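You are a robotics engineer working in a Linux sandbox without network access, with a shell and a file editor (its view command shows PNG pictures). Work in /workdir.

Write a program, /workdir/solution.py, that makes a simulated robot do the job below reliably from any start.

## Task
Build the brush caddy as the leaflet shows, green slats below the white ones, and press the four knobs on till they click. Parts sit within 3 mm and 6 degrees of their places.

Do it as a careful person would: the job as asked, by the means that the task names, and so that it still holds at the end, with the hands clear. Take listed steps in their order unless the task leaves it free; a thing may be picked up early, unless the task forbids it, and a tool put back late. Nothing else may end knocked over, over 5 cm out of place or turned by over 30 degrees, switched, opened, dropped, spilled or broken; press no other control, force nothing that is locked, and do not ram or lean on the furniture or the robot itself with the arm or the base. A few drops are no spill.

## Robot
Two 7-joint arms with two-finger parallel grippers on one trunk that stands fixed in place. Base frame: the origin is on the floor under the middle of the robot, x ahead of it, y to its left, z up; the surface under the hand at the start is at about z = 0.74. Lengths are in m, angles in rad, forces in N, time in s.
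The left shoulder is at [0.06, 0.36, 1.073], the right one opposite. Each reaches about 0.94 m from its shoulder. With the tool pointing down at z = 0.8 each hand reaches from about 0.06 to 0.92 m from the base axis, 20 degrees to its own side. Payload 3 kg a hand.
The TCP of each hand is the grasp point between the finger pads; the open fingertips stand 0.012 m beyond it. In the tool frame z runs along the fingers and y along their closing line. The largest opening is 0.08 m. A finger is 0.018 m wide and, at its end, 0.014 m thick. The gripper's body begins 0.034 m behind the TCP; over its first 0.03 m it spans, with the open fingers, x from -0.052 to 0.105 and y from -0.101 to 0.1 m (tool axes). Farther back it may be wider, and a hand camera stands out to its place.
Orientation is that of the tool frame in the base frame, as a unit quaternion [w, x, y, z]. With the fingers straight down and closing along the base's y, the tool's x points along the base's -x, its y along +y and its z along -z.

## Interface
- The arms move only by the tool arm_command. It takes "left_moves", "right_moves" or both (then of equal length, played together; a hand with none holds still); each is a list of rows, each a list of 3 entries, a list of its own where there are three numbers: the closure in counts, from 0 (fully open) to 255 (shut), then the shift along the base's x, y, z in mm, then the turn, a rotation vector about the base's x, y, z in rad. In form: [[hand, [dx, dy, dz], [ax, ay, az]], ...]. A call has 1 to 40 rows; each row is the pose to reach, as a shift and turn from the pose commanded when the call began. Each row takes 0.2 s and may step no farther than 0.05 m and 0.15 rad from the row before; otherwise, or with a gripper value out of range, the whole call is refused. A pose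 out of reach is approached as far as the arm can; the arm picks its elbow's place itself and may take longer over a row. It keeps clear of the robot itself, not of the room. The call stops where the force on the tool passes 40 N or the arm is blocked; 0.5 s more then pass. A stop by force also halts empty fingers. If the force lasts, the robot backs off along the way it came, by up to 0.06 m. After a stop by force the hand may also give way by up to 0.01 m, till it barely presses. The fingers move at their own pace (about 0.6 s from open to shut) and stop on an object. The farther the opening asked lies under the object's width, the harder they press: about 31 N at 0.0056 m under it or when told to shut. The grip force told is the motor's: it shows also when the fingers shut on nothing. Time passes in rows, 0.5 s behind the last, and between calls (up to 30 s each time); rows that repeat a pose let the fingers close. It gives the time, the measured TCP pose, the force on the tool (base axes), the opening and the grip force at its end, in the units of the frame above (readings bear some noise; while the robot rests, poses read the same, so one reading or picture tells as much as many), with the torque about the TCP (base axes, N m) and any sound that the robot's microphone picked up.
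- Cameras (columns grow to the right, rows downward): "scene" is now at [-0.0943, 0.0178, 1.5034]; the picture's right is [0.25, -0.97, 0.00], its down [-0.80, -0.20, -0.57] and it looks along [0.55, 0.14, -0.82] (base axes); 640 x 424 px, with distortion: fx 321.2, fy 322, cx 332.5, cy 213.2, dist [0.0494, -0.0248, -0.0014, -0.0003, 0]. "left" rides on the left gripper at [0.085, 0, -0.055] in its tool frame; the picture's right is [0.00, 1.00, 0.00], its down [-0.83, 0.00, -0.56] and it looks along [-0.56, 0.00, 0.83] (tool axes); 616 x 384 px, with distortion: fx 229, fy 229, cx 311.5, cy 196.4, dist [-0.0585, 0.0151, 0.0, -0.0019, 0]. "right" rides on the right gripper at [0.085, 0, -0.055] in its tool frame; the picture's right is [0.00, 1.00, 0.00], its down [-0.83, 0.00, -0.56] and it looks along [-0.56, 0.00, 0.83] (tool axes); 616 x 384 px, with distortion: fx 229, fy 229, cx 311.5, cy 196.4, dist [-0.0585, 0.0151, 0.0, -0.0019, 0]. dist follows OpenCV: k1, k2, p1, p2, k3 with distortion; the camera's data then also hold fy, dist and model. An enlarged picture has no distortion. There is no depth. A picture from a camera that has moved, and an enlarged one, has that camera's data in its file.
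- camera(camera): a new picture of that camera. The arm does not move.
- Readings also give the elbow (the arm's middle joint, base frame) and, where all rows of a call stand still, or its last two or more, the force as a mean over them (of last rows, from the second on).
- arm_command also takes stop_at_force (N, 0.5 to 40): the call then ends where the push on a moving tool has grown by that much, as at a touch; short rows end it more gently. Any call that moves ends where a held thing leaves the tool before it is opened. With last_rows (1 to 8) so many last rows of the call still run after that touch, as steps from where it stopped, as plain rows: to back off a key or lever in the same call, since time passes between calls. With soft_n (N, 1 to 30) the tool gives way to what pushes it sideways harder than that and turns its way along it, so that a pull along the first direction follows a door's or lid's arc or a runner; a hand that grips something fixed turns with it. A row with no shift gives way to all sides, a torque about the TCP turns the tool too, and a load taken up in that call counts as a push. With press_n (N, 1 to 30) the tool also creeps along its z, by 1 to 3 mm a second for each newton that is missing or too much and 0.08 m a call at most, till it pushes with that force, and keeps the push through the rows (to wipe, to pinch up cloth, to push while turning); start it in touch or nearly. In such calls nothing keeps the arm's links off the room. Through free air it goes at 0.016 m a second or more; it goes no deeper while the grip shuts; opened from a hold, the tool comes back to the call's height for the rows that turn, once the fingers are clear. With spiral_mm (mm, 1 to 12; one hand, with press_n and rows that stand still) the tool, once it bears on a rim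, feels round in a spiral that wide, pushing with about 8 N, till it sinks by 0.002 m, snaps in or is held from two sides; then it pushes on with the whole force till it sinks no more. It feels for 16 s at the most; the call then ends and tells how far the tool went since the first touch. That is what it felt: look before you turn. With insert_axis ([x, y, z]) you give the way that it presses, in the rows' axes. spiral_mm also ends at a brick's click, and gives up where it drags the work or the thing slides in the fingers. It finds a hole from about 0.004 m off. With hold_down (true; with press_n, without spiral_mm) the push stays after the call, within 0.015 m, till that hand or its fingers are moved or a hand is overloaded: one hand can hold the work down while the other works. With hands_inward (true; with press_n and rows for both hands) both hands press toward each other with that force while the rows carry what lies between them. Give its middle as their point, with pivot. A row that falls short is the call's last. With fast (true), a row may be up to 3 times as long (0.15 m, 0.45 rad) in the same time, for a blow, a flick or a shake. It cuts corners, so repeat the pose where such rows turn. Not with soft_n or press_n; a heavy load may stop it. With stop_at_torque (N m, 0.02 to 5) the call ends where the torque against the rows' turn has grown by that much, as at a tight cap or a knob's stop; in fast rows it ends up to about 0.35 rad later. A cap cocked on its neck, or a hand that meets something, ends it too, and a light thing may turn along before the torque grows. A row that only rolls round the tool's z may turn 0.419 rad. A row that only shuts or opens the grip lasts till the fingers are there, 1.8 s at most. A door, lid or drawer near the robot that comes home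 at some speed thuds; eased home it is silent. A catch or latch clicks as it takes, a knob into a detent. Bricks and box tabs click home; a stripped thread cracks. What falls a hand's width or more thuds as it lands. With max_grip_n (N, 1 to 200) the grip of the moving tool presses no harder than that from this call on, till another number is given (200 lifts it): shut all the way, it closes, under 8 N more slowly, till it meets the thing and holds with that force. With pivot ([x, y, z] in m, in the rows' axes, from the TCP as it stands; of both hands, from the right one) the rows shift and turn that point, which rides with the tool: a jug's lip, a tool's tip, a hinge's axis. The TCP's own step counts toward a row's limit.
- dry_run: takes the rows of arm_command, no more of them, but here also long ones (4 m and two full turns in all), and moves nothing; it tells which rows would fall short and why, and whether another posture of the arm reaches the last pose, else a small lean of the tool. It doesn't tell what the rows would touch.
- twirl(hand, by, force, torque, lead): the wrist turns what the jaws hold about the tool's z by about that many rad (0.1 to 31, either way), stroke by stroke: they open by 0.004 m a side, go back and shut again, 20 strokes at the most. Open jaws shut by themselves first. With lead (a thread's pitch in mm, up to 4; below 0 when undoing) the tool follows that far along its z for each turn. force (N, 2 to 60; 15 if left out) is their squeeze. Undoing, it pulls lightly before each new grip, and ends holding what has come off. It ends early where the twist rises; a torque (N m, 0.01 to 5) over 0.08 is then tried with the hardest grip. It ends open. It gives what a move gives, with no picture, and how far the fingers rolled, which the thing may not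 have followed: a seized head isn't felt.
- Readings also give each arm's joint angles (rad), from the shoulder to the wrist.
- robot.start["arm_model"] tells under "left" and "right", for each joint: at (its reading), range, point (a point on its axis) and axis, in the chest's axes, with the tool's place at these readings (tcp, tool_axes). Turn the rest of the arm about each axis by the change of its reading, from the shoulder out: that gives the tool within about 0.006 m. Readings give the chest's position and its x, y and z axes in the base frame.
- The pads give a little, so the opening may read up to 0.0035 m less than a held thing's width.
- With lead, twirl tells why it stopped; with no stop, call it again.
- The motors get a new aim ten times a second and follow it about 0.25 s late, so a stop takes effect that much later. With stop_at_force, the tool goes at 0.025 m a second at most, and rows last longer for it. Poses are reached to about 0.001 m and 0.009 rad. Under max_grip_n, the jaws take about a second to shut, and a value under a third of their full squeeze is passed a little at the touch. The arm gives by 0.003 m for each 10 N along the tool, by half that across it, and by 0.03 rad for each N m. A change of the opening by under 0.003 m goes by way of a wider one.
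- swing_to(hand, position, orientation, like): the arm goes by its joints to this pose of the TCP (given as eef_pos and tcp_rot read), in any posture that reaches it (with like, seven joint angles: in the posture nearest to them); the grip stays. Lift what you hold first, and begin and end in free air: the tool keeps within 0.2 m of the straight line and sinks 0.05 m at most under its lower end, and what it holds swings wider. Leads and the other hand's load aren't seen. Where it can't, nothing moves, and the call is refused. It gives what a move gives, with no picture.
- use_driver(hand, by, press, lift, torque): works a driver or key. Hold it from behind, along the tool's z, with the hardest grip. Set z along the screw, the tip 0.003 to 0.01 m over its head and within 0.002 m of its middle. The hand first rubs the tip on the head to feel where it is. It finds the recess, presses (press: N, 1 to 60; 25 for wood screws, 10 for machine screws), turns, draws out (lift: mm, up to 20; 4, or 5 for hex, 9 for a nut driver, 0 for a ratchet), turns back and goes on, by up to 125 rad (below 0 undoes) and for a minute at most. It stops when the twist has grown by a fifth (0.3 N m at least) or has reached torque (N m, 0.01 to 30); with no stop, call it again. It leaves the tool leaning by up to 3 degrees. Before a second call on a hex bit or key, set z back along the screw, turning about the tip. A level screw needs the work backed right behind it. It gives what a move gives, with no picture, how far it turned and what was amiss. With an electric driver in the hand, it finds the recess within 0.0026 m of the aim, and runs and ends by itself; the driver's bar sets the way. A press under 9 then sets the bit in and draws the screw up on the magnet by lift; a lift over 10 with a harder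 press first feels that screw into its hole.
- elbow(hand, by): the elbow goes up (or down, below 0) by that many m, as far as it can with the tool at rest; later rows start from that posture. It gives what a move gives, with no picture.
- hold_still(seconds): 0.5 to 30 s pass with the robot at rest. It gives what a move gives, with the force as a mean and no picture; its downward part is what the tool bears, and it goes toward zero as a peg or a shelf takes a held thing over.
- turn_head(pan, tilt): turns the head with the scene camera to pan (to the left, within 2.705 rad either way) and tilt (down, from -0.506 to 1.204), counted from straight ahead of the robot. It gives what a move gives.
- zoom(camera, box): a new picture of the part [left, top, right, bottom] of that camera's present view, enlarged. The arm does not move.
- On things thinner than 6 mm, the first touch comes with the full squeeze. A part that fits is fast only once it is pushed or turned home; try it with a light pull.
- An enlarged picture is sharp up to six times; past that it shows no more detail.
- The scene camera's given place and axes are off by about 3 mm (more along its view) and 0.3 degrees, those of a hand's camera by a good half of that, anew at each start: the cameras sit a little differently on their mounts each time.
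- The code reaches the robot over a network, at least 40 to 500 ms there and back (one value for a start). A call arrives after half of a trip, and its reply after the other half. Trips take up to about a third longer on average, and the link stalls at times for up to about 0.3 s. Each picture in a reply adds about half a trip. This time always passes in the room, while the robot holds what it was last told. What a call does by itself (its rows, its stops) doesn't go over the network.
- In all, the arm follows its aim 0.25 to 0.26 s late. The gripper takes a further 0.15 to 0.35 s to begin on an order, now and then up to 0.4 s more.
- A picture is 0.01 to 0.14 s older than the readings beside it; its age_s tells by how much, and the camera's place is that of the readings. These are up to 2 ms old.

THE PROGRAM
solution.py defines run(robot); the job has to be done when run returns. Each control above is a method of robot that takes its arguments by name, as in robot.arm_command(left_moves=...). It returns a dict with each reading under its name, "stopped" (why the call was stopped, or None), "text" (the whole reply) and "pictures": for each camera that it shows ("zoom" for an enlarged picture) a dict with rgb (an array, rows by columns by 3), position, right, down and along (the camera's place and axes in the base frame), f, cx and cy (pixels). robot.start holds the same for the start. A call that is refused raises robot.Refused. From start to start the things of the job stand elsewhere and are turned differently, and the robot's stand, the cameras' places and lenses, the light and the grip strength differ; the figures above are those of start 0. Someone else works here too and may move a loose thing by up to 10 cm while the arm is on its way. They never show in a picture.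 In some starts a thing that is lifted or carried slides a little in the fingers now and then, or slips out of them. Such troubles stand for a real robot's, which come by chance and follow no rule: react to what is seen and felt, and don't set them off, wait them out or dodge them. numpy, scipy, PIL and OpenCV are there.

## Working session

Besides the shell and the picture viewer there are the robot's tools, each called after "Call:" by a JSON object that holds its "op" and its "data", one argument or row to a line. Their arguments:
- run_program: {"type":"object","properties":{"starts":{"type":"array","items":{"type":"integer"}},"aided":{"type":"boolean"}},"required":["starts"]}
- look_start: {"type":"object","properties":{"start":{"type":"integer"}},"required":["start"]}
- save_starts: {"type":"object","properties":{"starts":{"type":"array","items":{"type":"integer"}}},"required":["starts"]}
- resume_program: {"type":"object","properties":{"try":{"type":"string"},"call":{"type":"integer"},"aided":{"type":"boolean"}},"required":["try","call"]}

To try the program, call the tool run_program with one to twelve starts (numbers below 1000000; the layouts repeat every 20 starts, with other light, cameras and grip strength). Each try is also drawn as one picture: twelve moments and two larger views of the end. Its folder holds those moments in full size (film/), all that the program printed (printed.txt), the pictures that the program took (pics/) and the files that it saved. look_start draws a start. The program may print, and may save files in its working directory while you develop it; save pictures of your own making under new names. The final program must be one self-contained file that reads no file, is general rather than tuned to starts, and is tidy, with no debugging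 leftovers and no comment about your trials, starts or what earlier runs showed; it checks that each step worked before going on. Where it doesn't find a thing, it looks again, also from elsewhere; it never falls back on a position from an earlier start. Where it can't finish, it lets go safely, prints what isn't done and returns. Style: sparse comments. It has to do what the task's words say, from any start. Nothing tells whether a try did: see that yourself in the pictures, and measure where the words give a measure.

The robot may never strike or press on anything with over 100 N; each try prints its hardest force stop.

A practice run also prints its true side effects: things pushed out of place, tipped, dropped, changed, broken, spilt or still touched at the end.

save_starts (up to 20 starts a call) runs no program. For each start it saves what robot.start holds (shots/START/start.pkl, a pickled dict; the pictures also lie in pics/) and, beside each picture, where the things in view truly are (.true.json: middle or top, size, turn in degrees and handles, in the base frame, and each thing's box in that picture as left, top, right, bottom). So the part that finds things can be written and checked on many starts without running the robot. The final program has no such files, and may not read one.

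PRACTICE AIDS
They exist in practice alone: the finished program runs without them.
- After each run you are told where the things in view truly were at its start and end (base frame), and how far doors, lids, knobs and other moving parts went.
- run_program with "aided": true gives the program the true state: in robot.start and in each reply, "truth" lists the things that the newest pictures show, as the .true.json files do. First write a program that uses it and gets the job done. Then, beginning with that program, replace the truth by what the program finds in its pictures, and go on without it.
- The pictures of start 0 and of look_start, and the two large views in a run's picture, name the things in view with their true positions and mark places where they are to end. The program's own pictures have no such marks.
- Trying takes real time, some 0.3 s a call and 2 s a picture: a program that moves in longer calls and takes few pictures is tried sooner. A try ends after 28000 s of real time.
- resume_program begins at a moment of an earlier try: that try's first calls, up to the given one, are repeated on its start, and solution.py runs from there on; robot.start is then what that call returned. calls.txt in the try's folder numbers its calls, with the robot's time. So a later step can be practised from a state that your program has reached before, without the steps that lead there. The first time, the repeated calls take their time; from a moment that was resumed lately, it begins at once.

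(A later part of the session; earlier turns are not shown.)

Call:
{"op": "run_program", "data": {
  "starts": [139,142,143,145,146,147,148,149,150,151]
}}

```text
start 139: the program ran to its end; ended at 1428 s after 793 calls; force stops 0; side effects: none; picture: runs/030_start139/film.png
truly, at the start (base frame, m): caddy floor middle [0.5, 0.1, 0.799], turned -90.0 degrees; grooved post middle [0.342, 0.019, 0.782], turned 147.0 degrees; grooved post middle [0.33, -0.211, 0.782], turned -25.0 degrees; grooved post middle [0.434, -0.276, 0.782], turned -37.0 degrees; grooved post middle [0.418, -0.437, 0.782], turned -162.0 degrees; long slat middle [0.344, 0.394, 0.761], turned 73.0 degrees; long slat middle [0.675, 0.336, 0.746], turned 94.0 degrees; long slat middle [0.49, 0.238, 0.746], turned 177.0 degrees; long slat middle [0.442, 0.378, 0.765], turned -80.0 degrees; short slat middle [0.657, 0.019, 0.746], turned -100.0 degrees; short slat middle [0.59, -0.162, 0.746], turned -141.0 degrees; short slat middle [0.667, -0.295, 0.746], turned -47.0 degrees; short slat middle [0.42, -0.113, 0.765], turned -88.0 degrees; handle board middle [0.605, 0.35, 0.821], turned -90.0 degrees; top rail middle [0.362, 0.212, 0.746], turned -11.0 degrees; top rail middle [0.32, -0.101, 0.746], turned 0.0 degrees
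truly, at the end (base frame, m): caddy floor middle [0.501, 0.1, 0.799], turned -90.0 degrees; grooved post middle [0.443, 0.192, 0.794], turned -1.0 degrees; grooved post middle [0.56, 0.192, 0.794], turned -179.0 degrees; grooved post middle [0.444, 0.008, 0.794], turned 1.0 degrees; grooved post middle [0.56, 0.008, 0.794], turned 89.0 degrees; long slat middle [0.443, 0.1, 0.773], turned -90.0 degrees; long slat middle [0.56, 0.1, 0.773], turned -90.0 degrees; long slat middle [0.56, 0.1, 0.815], turned -90.0 degrees; long slat middle [0.444, 0.1, 0.815], turned -90.0 degrees; short slat middle [0.501, 0.192, 0.773], turned 0.0 degrees; short slat middle [0.501, 0.008, 0.773], turned 0.0 degrees; short slat middle [0.501, 0.191, 0.815], turned -180.0 degrees; short slat middle [0.502, 0.008, 0.815], turned 0.0 degrees; handle board middle [0.501, 0.1, 0.818], turned -90.0 degrees; top rail middle [0.502, 0.191, 0.843], turned -90.0 degrees; top rail middle [0.501, 0.009, 0.843], turned 90.0 degrees
Taking stock because the right hand did not get through.

start 142: the program ran to its end; ended at 1268 s after 662 calls; force stops 0; side effects: none; picture: runs/030_start142/film.png
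truly, at the start (base frame, m): caddy floor middle [0.622, 0.046, 0.799], turned 87.0 degrees; grooved post middle [0.404, -0.406, 0.782], turned 109.0 degrees; grooved post middle [0.466, -0.162, 0.782], turned -15.0 degrees; grooved post middle [0.793, 0.063, 0.782], turned -95.0 degrees; grooved post middle [0.517, -0.409, 0.782], turned 119.0 degrees; long slat middle [0.788, 0.208, 0.746], turned 92.0 degrees; long slat middle [0.546, 0.279, 0.765], turned -85.0 degrees; long slat middle [0.591, 0.283, 0.765], turned -85.0 degrees; long slat middle [0.429, 0.418, 0.746], turned 35.0 degrees; short slat middle [0.436, -0.291, 0.746], turned 118.0 degrees; short slat middle [0.757, -0.087, 0.746], turned -68.0 degrees; short slat middle [0.645, -0.36, 0.746], turned 120.0 degrees; short slat middle [0.573, -0.184, 0.765], turned -108.0 degrees; handle board middle [0.699, 0.333, 0.821], turned -88.0 degrees; top rail middle [0.411, 0.14, 0.746], turned 12.0 degrees; top rail middle [0.385, -0.065, 0.746], turned 0.0 degrees
truly, at the end (base frame, m): caddy floor middle [0.625, 0.045, 0.799], turned 87.0 degrees; grooved post middle [0.562, -0.044, 0.794], turned -3.0 degrees; grooved post middle [0.688, 0.134, 0.794], turned 176.0 degrees; grooved post middle [0.678, -0.051, 0.794], turned 87.0 degrees; grooved post middle [0.573, 0.14, 0.794], turned -94.0 degrees; long slat middle [0.568, 0.048, 0.773], turned -93.0 degrees; long slat middle [0.683, 0.042, 0.773], turned -93.0 degrees; long slat middle [0.567, 0.048, 0.815], turned -93.0 degrees; long slat middle [0.684, 0.041, 0.815], turned -93.0 degrees; short slat middle [0.62, -0.047, 0.773], turned -4.0 degrees; short slat middle [0.631, 0.137, 0.773], turned 177.0 degrees; short slat middle [0.63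, 0.137, 0.815], turned -3.0 degrees; short slat middle [0.62, -0.047, 0.815], turned -3.0 degrees; handle board middle [0.625, 0.044, 0.818], turned -93.0 degrees; top rail middle [0.62, -0.047, 0.843], turned -93.0 degrees; top rail middle [0.63, 0.136, 0.843], turned 87.0 degrees

start 143: the program ran to its end; ended at 1297 s after 701 calls; force stops 1, the hardest at 40 N; side effects: none; picture: runs/030_start143/film.png
truly, at the start (base frame, m): caddy floor middle [0.462, 0.116, 0.799], turned -88.0 degrees; grooved post middle [0.587, 0.022, 0.782], turned -65.0 degrees; grooved post middle [0.544, -0.235, 0.782], turned -162.0 degrees; grooved post middle [0.296, -0.29, 0.782], turned -93.0 degrees; grooved post middle [0.471, -0.222, 0.782], turned 117.0 degrees; long slat middle [0.385, 0.39, 0.765], turned -87.0 degrees; long slat middle [0.476, 0.395, 0.765], turned -87.0 degrees; long slat middle [0.657, 0.167, 0.746], turned 127.0 degrees; long slat middle [0.431, 0.392, 0.765], turned -87.0 degrees; short slat middle [0.397, -0.216, 0.746], turned 107.0 degrees; short slat middle [0.325, -0.062, 0.746], turned 92.0 degrees; short slat middle [0.66, 0.002, 0.746], turned 104.0 degrees; short slat middle [0.658, -0.137, 0.746], turned -105.0 degrees; handle board middle [0.612, 0.359, 0.821], turned -118.0 degrees; top rail middle [0.327, 0.356, 0.746], turned 5.0 degrees; top rail middle [0.322, 0.157, 0.746], turned 180.0 degrees
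truly, at the end (base frame, m): caddy floor middle [0.461, 0.113, 0.799], turned -88.0 degrees; grooved post middle [0.523, 0.023, 0.794], turned 92.0 degrees; grooved post middle [0.516, 0.207, 0.794], turned -177.0 degrees; grooved post middle [0.4, 0.202, 0.794], turned -87.0 degrees; grooved post middle [0.406, 0.019, 0.794], turned 2.0 degrees; long slat middle [0.403, 0.111, 0.773], turned 92.0 degrees; long slat middle [0.519, 0.115, 0.773], turned 92.0 degrees; long slat middle [0.52, 0.115, 0.815], turned -88.0 degrees; long slat middle [0.403, 0.11, 0.815], turned 92.0 degrees; short slat middle [0.465, 0.021, 0.773], turned -178.0 degrees; short slat middle [0.457, 0.204, 0.773], turned -179.0 degrees; short slat middle [0.465, 0.021, 0.815], turned -178.0 degrees; short slat middle [0.458, 0.205, 0.815], turned -178.0 degrees; handle board middle [0.461, 0.112, 0.818], turned 92.0 degrees; top rail middle [0.457, 0.205, 0.843], turned 92.0 degrees; top rail middle [0.464, 0.021, 0.843], turned 92.0 degrees
Taking stock because the top rail did not slide as it should.

start 145: the program ran to its end; ended at 1691 s after 860 calls; force stops 0; side effects: none; picture: runs/030_start145/film.png
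truly, at the start (base frame, m): caddy floor middle [0.444, 0.115, 0.799], turned -93.0 degrees; grooved post middle [0.556, 0.035, 0.782], turned -101.0 degrees; grooved post middle [0.474, -0.346, 0.782], turned 111.0 degrees; grooved post middle [0.533, -0.212, 0.782], turned 160.0 degrees; grooved post middle [0.33, -0.198, 0.782], turned 172.0 degrees; long slat middle [0.292, 0.319, 0.746], turned 83.0 degrees; long slat middle [0.438, 0.36, 0.765], turned -87.0 degrees; long slat middle [0.484, 0.363, 0.765], turned -87.0 degrees; long slat middle [0.221, 0.276, 0.746], turned -89.0 degrees; short slat middle [0.379, -0.124, 0.765], turned -88.0 degrees; short slat middle [0.466, -0.042, 0.746], turned -7.0 degrees; short slat middle [0.598, 0.18, 0.746], turned 109.0 degrees; short slat middle [0.608, -0.052, 0.746], turned -125.0 degrees; handle board middle [0.559, 0.349, 0.821], turned -99.0 degrees; top rail middle [0.332, 0.111, 0.746], turned 2.0 degrees; top rail middle [0.305, -0.057, 0.746], turned -9.0 degrees
truly, at the end (base frame, m): caddy floor middle [0.45, 0.111, 0.799], turned -93.0 degrees; grooved post middle [0.502, 0.015, 0.794], turned 86.0 degrees; grooved post middle [0.387, 0.022, 0.794], turned -3.0 degrees; grooved post middle [0.513, 0.199, 0.794], turned 176.0 degrees; grooved post middle [0.397, 0.206, 0.794], turned -93.0 degrees; long slat middle [0.392, 0.114, 0.773], turned 87.0 degrees; long slat middle [0.507, 0.107, 0.773], turned 87.0 degrees; long slat middle [0.507, 0.108, 0.815], turned -93.0 degrees; long slat middle [0.392, 0.115, 0.815], turned 87.0 degrees; short slat middle [0.445, 0.019, 0.773], turned 177.0 degrees; short slat middle [0.455, 0.202, 0.773], turned 177.0 degrees; short slat middle [0.455,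 0.202, 0.815], turned -3.0 degrees; short slat middle [0.444, 0.019, 0.815], turned 177.0 degrees; handle board middle [0.45, 0.11, 0.818], turned 87.0 degrees; top rail middle [0.454, 0.202, 0.843], turned -93.0 degrees; top rail middle [0.445, 0.019, 0.843], turned 86.0 degrees
Taking stock because the top rail is not under the fingers.

start 146: the program ran to its end; ended at 1460 s after 763 calls; force stops 0; side effects: none; picture: runs/030_start146/film.png
truly, at the start (base frame, m): caddy floor middle [0.581, 0.025, 0.799], turned 68.0 degrees; grooved post middle [0.29, -0.228, 0.782], turned 6.0 degrees; grooved post middle [0.619, -0.293, 0.782], turned -135.0 degrees; grooved post middle [0.447, -0.269, 0.782], turned 69.0 degrees; grooved post middle [0.278, -0.143, 0.782], turned 179.0 degrees; long slat middle [0.327, 0.386, 0.761], turned -57.0 degrees; long slat middle [0.694, 0.305, 0.746], turned 77.0 degrees; long slat middle [0.535, 0.337, 0.765], turned -87.0 degrees; long slat middle [0.444, 0.333, 0.765], turned -87.0 degrees; short slat middle [0.411, -0.154, 0.765], turned -91.0 degrees; short slat middle [0.539, -0.278, 0.746], turned -82.0 degrees; short slat middle [0.515, -0.423, 0.746], turned -166.0 degrees; short slat middle [0.333, -0.449, 0.746], turned -145.0 degrees; handle board middle [0.594, 0.334, 0.821], turned -91.0 degrees; top rail middle [0.461, 0.213, 0.746], turned -93.0 degrees; top rail middle [0.404, 0.063, 0.746], turned -155.0 degrees
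truly, at the end (base frame, m): caddy floor middle [0.582, 0.023, 0.799], turned 68.0 degrees; grooved post middle [0.493, -0.041, 0.794], turned -22.0 degrees; grooved post middle [0.6, -0.085, 0.794], turned 67.0 degrees; grooved post middle [0.671, 0.085, 0.794], turned 158.0 degrees; grooved post middle [0.563, 0.13, 0.794], turned -113.0 degrees; long slat middle [0.528, 0.045, 0.773], turned -113.0 degrees; long slat middle [0.636, 0.001, 0.773], turned 67.0 degrees; long slat middle [0.528, 0.045, 0.815], turned -113.0 degrees; long slat middle [0.636, 0.001, 0.815], turned 68.0 degrees; short slat middle [0.617, 0.108, 0.773], turned 158.0 degrees; short slat middle [0.546, -0.063, 0.773], turned -22.0 degrees; short slat middle [0.546, -0.063, 0.815], turned -23.0 degrees; short slat middle [0.616, 0.107, 0.815], turned -22.0 degrees; handle board middle [0.582, 0.022, 0.818], turned 67.0 degrees; top rail middle [0.617, 0.107, 0.843], turned -112.0 degrees; top rail middle [0.547, -0.063, 0.843], turned 67.0 degrees
Taking stock because the green short slat does not go in.
Taking stock because the green short slat is not where it was.

start 147: the program ran to its end; ended at 1305 s after 674 calls; force stops 0; side effects: none; picture: runs/030_start147/film.png
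truly, at the start (base frame, m): caddy floor middle [0.552, 0.156, 0.799], turned -9.0 degrees; grooved post middle [0.615, 0.028, 0.782], turned 176.0 degrees; grooved post middle [0.369, -0.286, 0.782], turned -36.0 degrees; grooved post middle [0.51, -0.269, 0.782], turned 108.0 degrees; grooved post middle [0.548, -0.332, 0.782], turned 63.0 degrees; long slat middle [0.361, 0.241, 0.746], turned 89.0 degrees; long slat middle [0.477, 0.386, 0.765], turned -104.0 degrees; long slat middle [0.522, 0.375, 0.765], turned -104.0 degrees; long slat middle [0.433, 0.397, 0.765], turned -104.0 degrees; short slat middle [0.622, -0.064, 0.746], turned 125.0 degrees; short slat middle [0.515, -0.001, 0.746], turned -127.0 degrees; short slat middle [0.63, -0.223, 0.746], turned -104.0 degrees; short slat middle [0.734, -0.305, 0.746], turned 100.0 degrees; handle board middle [0.601, 0.387, 0.821], turned -99.0 degrees; top rail middle [0.283, 0.276, 0.746], turned 12.0 degrees; top rail middle [0.323, 0.041, 0.746], turned -11.0 degrees
truly, at the end (base frame, m): caddy floor middle [0.557, 0.15, 0.799], turned -10.0 degrees; grooved post middle [0.637, 0.077, 0.794], turned 80.0 degrees; grooved post middle [0.476, 0.222, 0.794], turned -99.0 degrees; grooved post middle [0.658, 0.191, 0.794], turned 170.0 degrees; grooved post middle [0.456, 0.109, 0.794], turned -11.0 degrees; long slat middle [0.568, 0.207, 0.773], turned 170.0 degrees; long slat middle [0.547, 0.092, 0.773], turned 170.0 degrees; long slat middle [0.547, 0.093, 0.815], turned 170.0 degrees; long slat middle [0.567, 0.206, 0.815], turned 170.0 degrees; short slat middle [0.647, 0.133, 0.773], turned -100.0 degrees; short slat middle [0.466, 0.165, 0.773], turned 80.0 degrees; short slat middle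 [0.467, 0.165, 0.815], turned -100.0 degrees; short slat middle [0.648, 0.135, 0.815], turned -100.0 degrees; handle board middle [0.558, 0.15, 0.818], turned 170.0 degrees; top rail middle [0.647, 0.133, 0.843], turned 170.0 degrees; top rail middle [0.467, 0.165, 0.843], turned -10.0 degrees

start 148: the program ran to its end; ended at 1391 s after 769 calls; force stops 0; side effects: none; picture: runs/030_start148/film.png
truly, at the start (base frame, m): caddy floor middle [0.476, 0.102, 0.799], turned -84.0 degrees; grooved post middle [0.565, -0.299, 0.782], turned -126.0 degrees; grooved post middle [0.491, -0.401, 0.782], turned 64.0 degrees; grooved post middle [0.732, -0.131, 0.782], turned 69.0 degrees; grooved post middle [0.258, -0.268, 0.782], turned -1.0 degrees; long slat middle [0.286, 0.308, 0.746], turned 168.0 degrees; long slat middle [0.435, 0.357, 0.765], turned -92.0 degrees; long slat middle [0.481, 0.355, 0.765], turned -92.0 degrees; long slat middle [0.389, 0.358, 0.765], turned -92.0 degrees; short slat middle [0.457, -0.225, 0.746], turned 81.0 degrees; short slat middle [0.612, -0.127, 0.746], turned 166.0 degrees; short slat middle [0.267, -0.115, 0.746], turned 18.0 degrees; short slat middle [0.411, -0.381, 0.746], turned 81.0 degrees; handle board middle [0.554, 0.336, 0.821], turned -91.0 degrees; top rail middle [0.32, 0.172, 0.746], turned -153.0 degrees; top rail middle [0.275, 0.008, 0.746], turned 0.0 degrees
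truly, at the end (base frame, m): caddy floor middle [0.481, 0.101, 0.799], turned -84.0 degrees; grooved post middle [0.433, 0.003, 0.794], turned 5.0 degrees; grooved post middle [0.413, 0.186, 0.794], turned -83.0 degrees; grooved post middle [0.548, 0.015, 0.794], turned 96.0 degrees; grooved post middle [0.528, 0.199, 0.794], turned -174.0 degrees; long slat middle [0.538, 0.107, 0.773], turned -84.0 degrees; long slat middle [0.423, 0.095, 0.773], turned 96.0 degrees; long slat middle [0.538, 0.107, 0.815], turned -84.0 degrees; long slat middle [0.424, 0.094, 0.815], turned 96.0 degrees; short slat middle [0.491, 0.01, 0.773], turned -174.0 degrees; short slat middle [0.471, 0.193, 0.773], turned 6.0 degrees; short slat middle [0.491, 0.009, 0.815], turned -174.0 degrees; handle board middle [0.481, 0.101, 0.818], turned -84.0 degrees; top rail middle [0.491, 0.01, 0.843], turned 96.0 degrees; top rail middle [0.471, 0.193, 0.843], turned 96.0 degrees; ball knob middle [0.528, 0.199, 0.859], turned 108.0 degrees
Taking stock because the right hand did not get through.
Taking stock because the knob is not where it was.

start 149: the program ran to its end; ended at 1639 s after 750 calls; force stops 0; side effects: none; picture: runs/030_start149/film.png
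truly, at the start (base frame, m): caddy floor middle [0.468, -0.025, 0.799], turned 0.0 degrees; grooved post middle [0.278, -0.373, 0.782], turned 12.0 degrees; grooved post middle [0.228, -0.075, 0.782], turned 91.0 degrees; grooved post middle [0.496, -0.428, 0.782], turned 87.0 degrees; grooved post middle [0.504, -0.249, 0.782], turned -67.0 degrees; long slat middle [0.35, 0.292, 0.765], turned -90.0 degrees; long slat middle [0.26, 0.344, 0.746], turned 40.0 degrees; long slat middle [0.488, 0.292, 0.765], turned -90.0 degrees; long slat middle [0.495, 0.128, 0.746], turned -25.0 degrees; short slat middle [0.268, -0.169, 0.746], turned 103.0 degrees; short slat middle [0.313, -0.441, 0.746], turned 166.0 degrees; short slat middle [0.577, -0.173, 0.746], turned 102.0 degrees; short slat middle [0.419, -0.348, 0.746], turned 6.0 degrees; handle board middle [0.567, 0.311, 0.821], turned -81.0 degrees; top rail middle [0.248, 0.179, 0.746], turned -8.0 degrees; top rail middle [0.316, -0.025, 0.746], turned 8.0 degrees
truly, at the end (base frame, m): caddy floor middle [0.47, -0.025, 0.799], turned -1.0 degrees; grooved post middle [0.379, 0.034, 0.794], turned -90.0 degrees; grooved post middle [0.377, -0.082, 0.794], turned -1.0 degrees; grooved post middle [0.561, -0.084, 0.794], turned 89.0 degrees; grooved post middle [0.562, 0.032, 0.794], turned 179.0 degrees; long slat middle [0.469, -0.082, 0.773], turned -1.0 degrees; long slat middle [0.47, 0.033, 0.773], turned -1.0 degrees; long slat middle [0.471, 0.033, 0.815], turned 180.0 degrees; long slat middle [0.47, -0.083, 0.815], turned 0.0 degrees; short slat middle [0.378, -0.024, 0.773], turned -91.0 degrees; short slat middle [0.561, -0.026, 0.773], turned 90.0 degrees; short slat middle [0.378, -0.024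, 0.815], turned 89.0 degrees; short slat middle [0.563, -0.026, 0.815], turned -91.0 degrees; handle board middle [0.47, -0.025, 0.818], turned -1.0 degrees; top rail middle [0.562, -0.026, 0.843], turned -1.0 degrees; top rail middle [0.378, -0.024, 0.843], turned -1.0 degrees

start 150: the program ran to its end; ended at 1577 s after 804 calls; force stops 0; side effects: none; picture: runs/030_start150/film.png
truly, at the start (base frame, m): caddy floor middle [0.518, -0.065, 0.799], turned -99.0 degrees; grooved post middle [0.491, -0.552, 0.782], turned 75.0 degrees; grooved post middle [0.431, -0.414, 0.782], turned 28.0 degrees; grooved post middle [0.363, -0.198, 0.782], turned 3.0 degrees; grooved post middle [0.681, -0.197, 0.782], turned -42.0 degrees; long slat middle [0.445, 0.16, 0.765], turned -90.0 degrees; long slat middle [0.537, 0.16, 0.765], turned -90.0 degrees; long slat middle [0.583, 0.16, 0.765], turned -90.0 degrees; long slat middle [0.362, 0.21, 0.746], turned -119.0 degrees; short slat middle [0.404, -0.333, 0.746], turned -10.0 degrees; short slat middle [0.373, -0.099, 0.746], turned 110.0 degrees; short slat middle [0.582, -0.33, 0.746], turned -180.0 degrees; short slat middle [0.689, -0.344, 0.746], turned -90.0 degrees; handle board middle [0.65, 0.248, 0.821], turned -95.0 degrees; top rail middle [0.375, 0.042, 0.746], turned 0.0 degrees; top rail middle [0.665, -0.007, 0.746], turned -162.0 degrees
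truly, at the end (base frame, m): caddy floor middle [0.518, -0.064, 0.799], turned -99.0 degrees; grooved post middle [0.476, 0.036, 0.794], turned -98.0 degrees; grooved post middle [0.446, -0.145, 0.794], turned -9.0 degrees; grooved post middle [0.56, -0.164, 0.794], turned 80.0 degrees; grooved post middle [0.59, 0.017, 0.794], turned 171.0 degrees; long slat middle [0.575, -0.073, 0.773], turned -99.0 degrees; long slat middle [0.461, -0.054, 0.773], turned -99.0 degrees; long slat middle [0.575, -0.073, 0.815], turned -99.0 degrees; long slat middle [0.462, -0.054, 0.815], turned 81.0 degrees; short slat middle [0.503, -0.154, 0.773], turned -9.0 degrees; short slat middle [0.533, 0.026, 0.773], turned 170.0 degrees; short slat middle [0.533, 0.027, 0.815], turned -9.0 degrees; short slat middle [0.503, -0.155, 0.815], turned 171.0 degrees; handle board middle [0.518, -0.064, 0.818], turned 80.0 degrees; top rail middle [0.503, -0.155, 0.843], turned -99.0 degrees; top rail middle [0.533, 0.027, 0.843], turned 81.0 degrees
Taking stock because the green short slat slipped out of the right hand.
Taking stock because the green short slat slipped out of the right hand.

start 151: the program ran to its end; ended at 1465 s after 658 calls; force stops 0; side effects: none; picture: runs/030_start151/film.png
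truly, at the start (base frame, m): caddy floor middle [0.55, 0.05, 0.799], turned -90.0 degrees; grooved post middle [0.662, -0.034, 0.782], turned -89.0 degrees; grooved post middle [0.408, -0.278, 0.782], turned 63.0 degrees; grooved post middle [0.342, -0.311, 0.782], turned 145.0 degrees; grooved post middle [0.729, -0.28, 0.782], turned 109.0 degrees; long slat middle [0.379, 0.339, 0.746], turned 46.0 degrees; long slat middle [0.538, 0.304, 0.765], turned -87.0 degrees; long slat middle [0.695, 0.088, 0.746], turned 97.0 degrees; long slat middle [0.492, 0.302, 0.765], turned -87.0 degrees; short slat middle [0.358, -0.147, 0.746], turned 48.0 degrees; short slat middle [0.534, -0.163, 0.765], turned -87.0 degrees; short slat middle [0.598, -0.381, 0.746], turned 38.0 degrees; short slat middle [0.432, 0.133, 0.746], turned -62.0 degrees; handle board middle [0.661, 0.346, 0.821], turned -86.0 degrees; top rail middle [0.359, 0.142, 0.746], turned 176.0 degrees; top rail middle [0.39, -0.02, 0.746], turned 70.0 degrees
truly, at the end (base frame, m): caddy floor middle [0.55, 0.049, 0.799], turned -90.0 degrees; grooved post middle [0.492, -0.043, 0.794], turned 0.0 degrees; grooved post middle [0.609, -0.043, 0.794], turned 90.0 degrees; grooved post middle [0.608, 0.141, 0.794], turned -179.0 degrees; grooved post middle [0.492, 0.141, 0.794], turned -90.0 degrees; long slat middle [0.608, 0.049, 0.773], turned 90.0 degrees; long slat middle [0.492, 0.049, 0.773], turned -90.0 degrees; long slat middle [0.608, 0.048, 0.815], turned -90.0 degrees; long slat middle [0.492, 0.049, 0.815], turned -90.0 degrees; short slat middle [0.55, 0.141, 0.773], turned 180.0 degrees; short slat middle [0.551, -0.043, 0.773], turned 180.0 degrees; short slat middle [0.549,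 0.141, 0.815], turned -180.0 degrees; short slat middle [0.55, -0.043, 0.815], turned 0.0 degrees; handle board middle [0.55, 0.049, 0.818], turned -90.0 degrees; top rail middle [0.549, 0.14, 0.843], turned -90.0 degrees; top rail middle [0.55, -0.042, 0.843], turned 90.0 degrees
```

```bash
cd /workdir; ls runs | tail -15; ls runs/030_start139; for d in runs/030_*; do echo $d; cat $d/printed.txt | head -20; grep -c -i snap $d/calls.txt; done; diff -rq src /tmp/src_v10; wc -l solution.py
```

```text
028_start144
028_start153
028_start158
029_start140
029_start141
030_start139
030_start142
030_start143
030_start145
030_start146
030_start147
030_start148
030_start149
030_start150
030_start151
calls.txt
film
film.png
pics
printed.txt
solution.py
runs/030_start139
Taking stock because the right hand did not get through.
0
runs/030_start142
0
runs/030_start143
Taking stock because the top rail did not slide as it should.
0
runs/030_start145
Taking stock because the top rail is not under the fingers.
0
runs/030_start146
Taking stock because the green short slat does not go in.
Taking stock because the green short slat is not where it was.
0
runs/030_start147
0
runs/030_start148
Taking stock because the right hand did not get through.
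Taking stock because the knob is not where it was.
0
runs/030_start149
0
runs/030_start150
Taking stock because the green short slat slipped out of the right hand.
Taking stock because the green short slat slipped out of the right hand.
0
runs/030_start151
0
2423 solution.py
```

```bash
cd /workdir; wc -l src/*; head -30 runs/030_start139/calls.txt; ls runs/030_start139/film; ls runs/030_start139/pics | wc -l
```

```text
   159 src/10_geo.py
   189 src/20_models.py
   247 src/30_view.py
   142 src/40_find.py
   158 src/45_hunt.py
   215 src/50_arm.py
   283 src/60_plan.py
   125 src/65_drag.py
   940 src/70_job.py
  2458 total
1 2.4 s swing_to
2 4.0 s swing_to
3 5.0 s hold_still
4 5.1 s zoom
5 7.8 s swing_to
6 8.9 s hold_still
7 9.0 s zoom
8 10.6 s swing_to
9 11.7 s hold_still
10 11.8 s zoom
11 14.6 s swing_to
12 15.7 s hold_still
13 15.8 s zoom
14 18.6 s swing_to
15 21.2 s swing_to
16 22.3 s hold_still
17 22.4 s zoom
18 25.1 s swing_to
19 26.1 s hold_still
20 26.2 s zoom
21 28.6 s swing_to
22 29.7 s hold_still
23 29.8 s zoom
24 33.3 s swing_to
25 34.4 s hold_still
26 34.5 s zoom
27 67.1 s swing_to
28 68.3 s hold_still
29 68.4 s zoom
30 70.2 s swing_to
00_0s.png
01_33s.png
02_106s.png
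03_170s.png
04_243s.png
05_341s.png
06_472s.png
07_655s.png
08_909s.png
09_1062s.png
10_1242s.png
11_1428s.png
336
```

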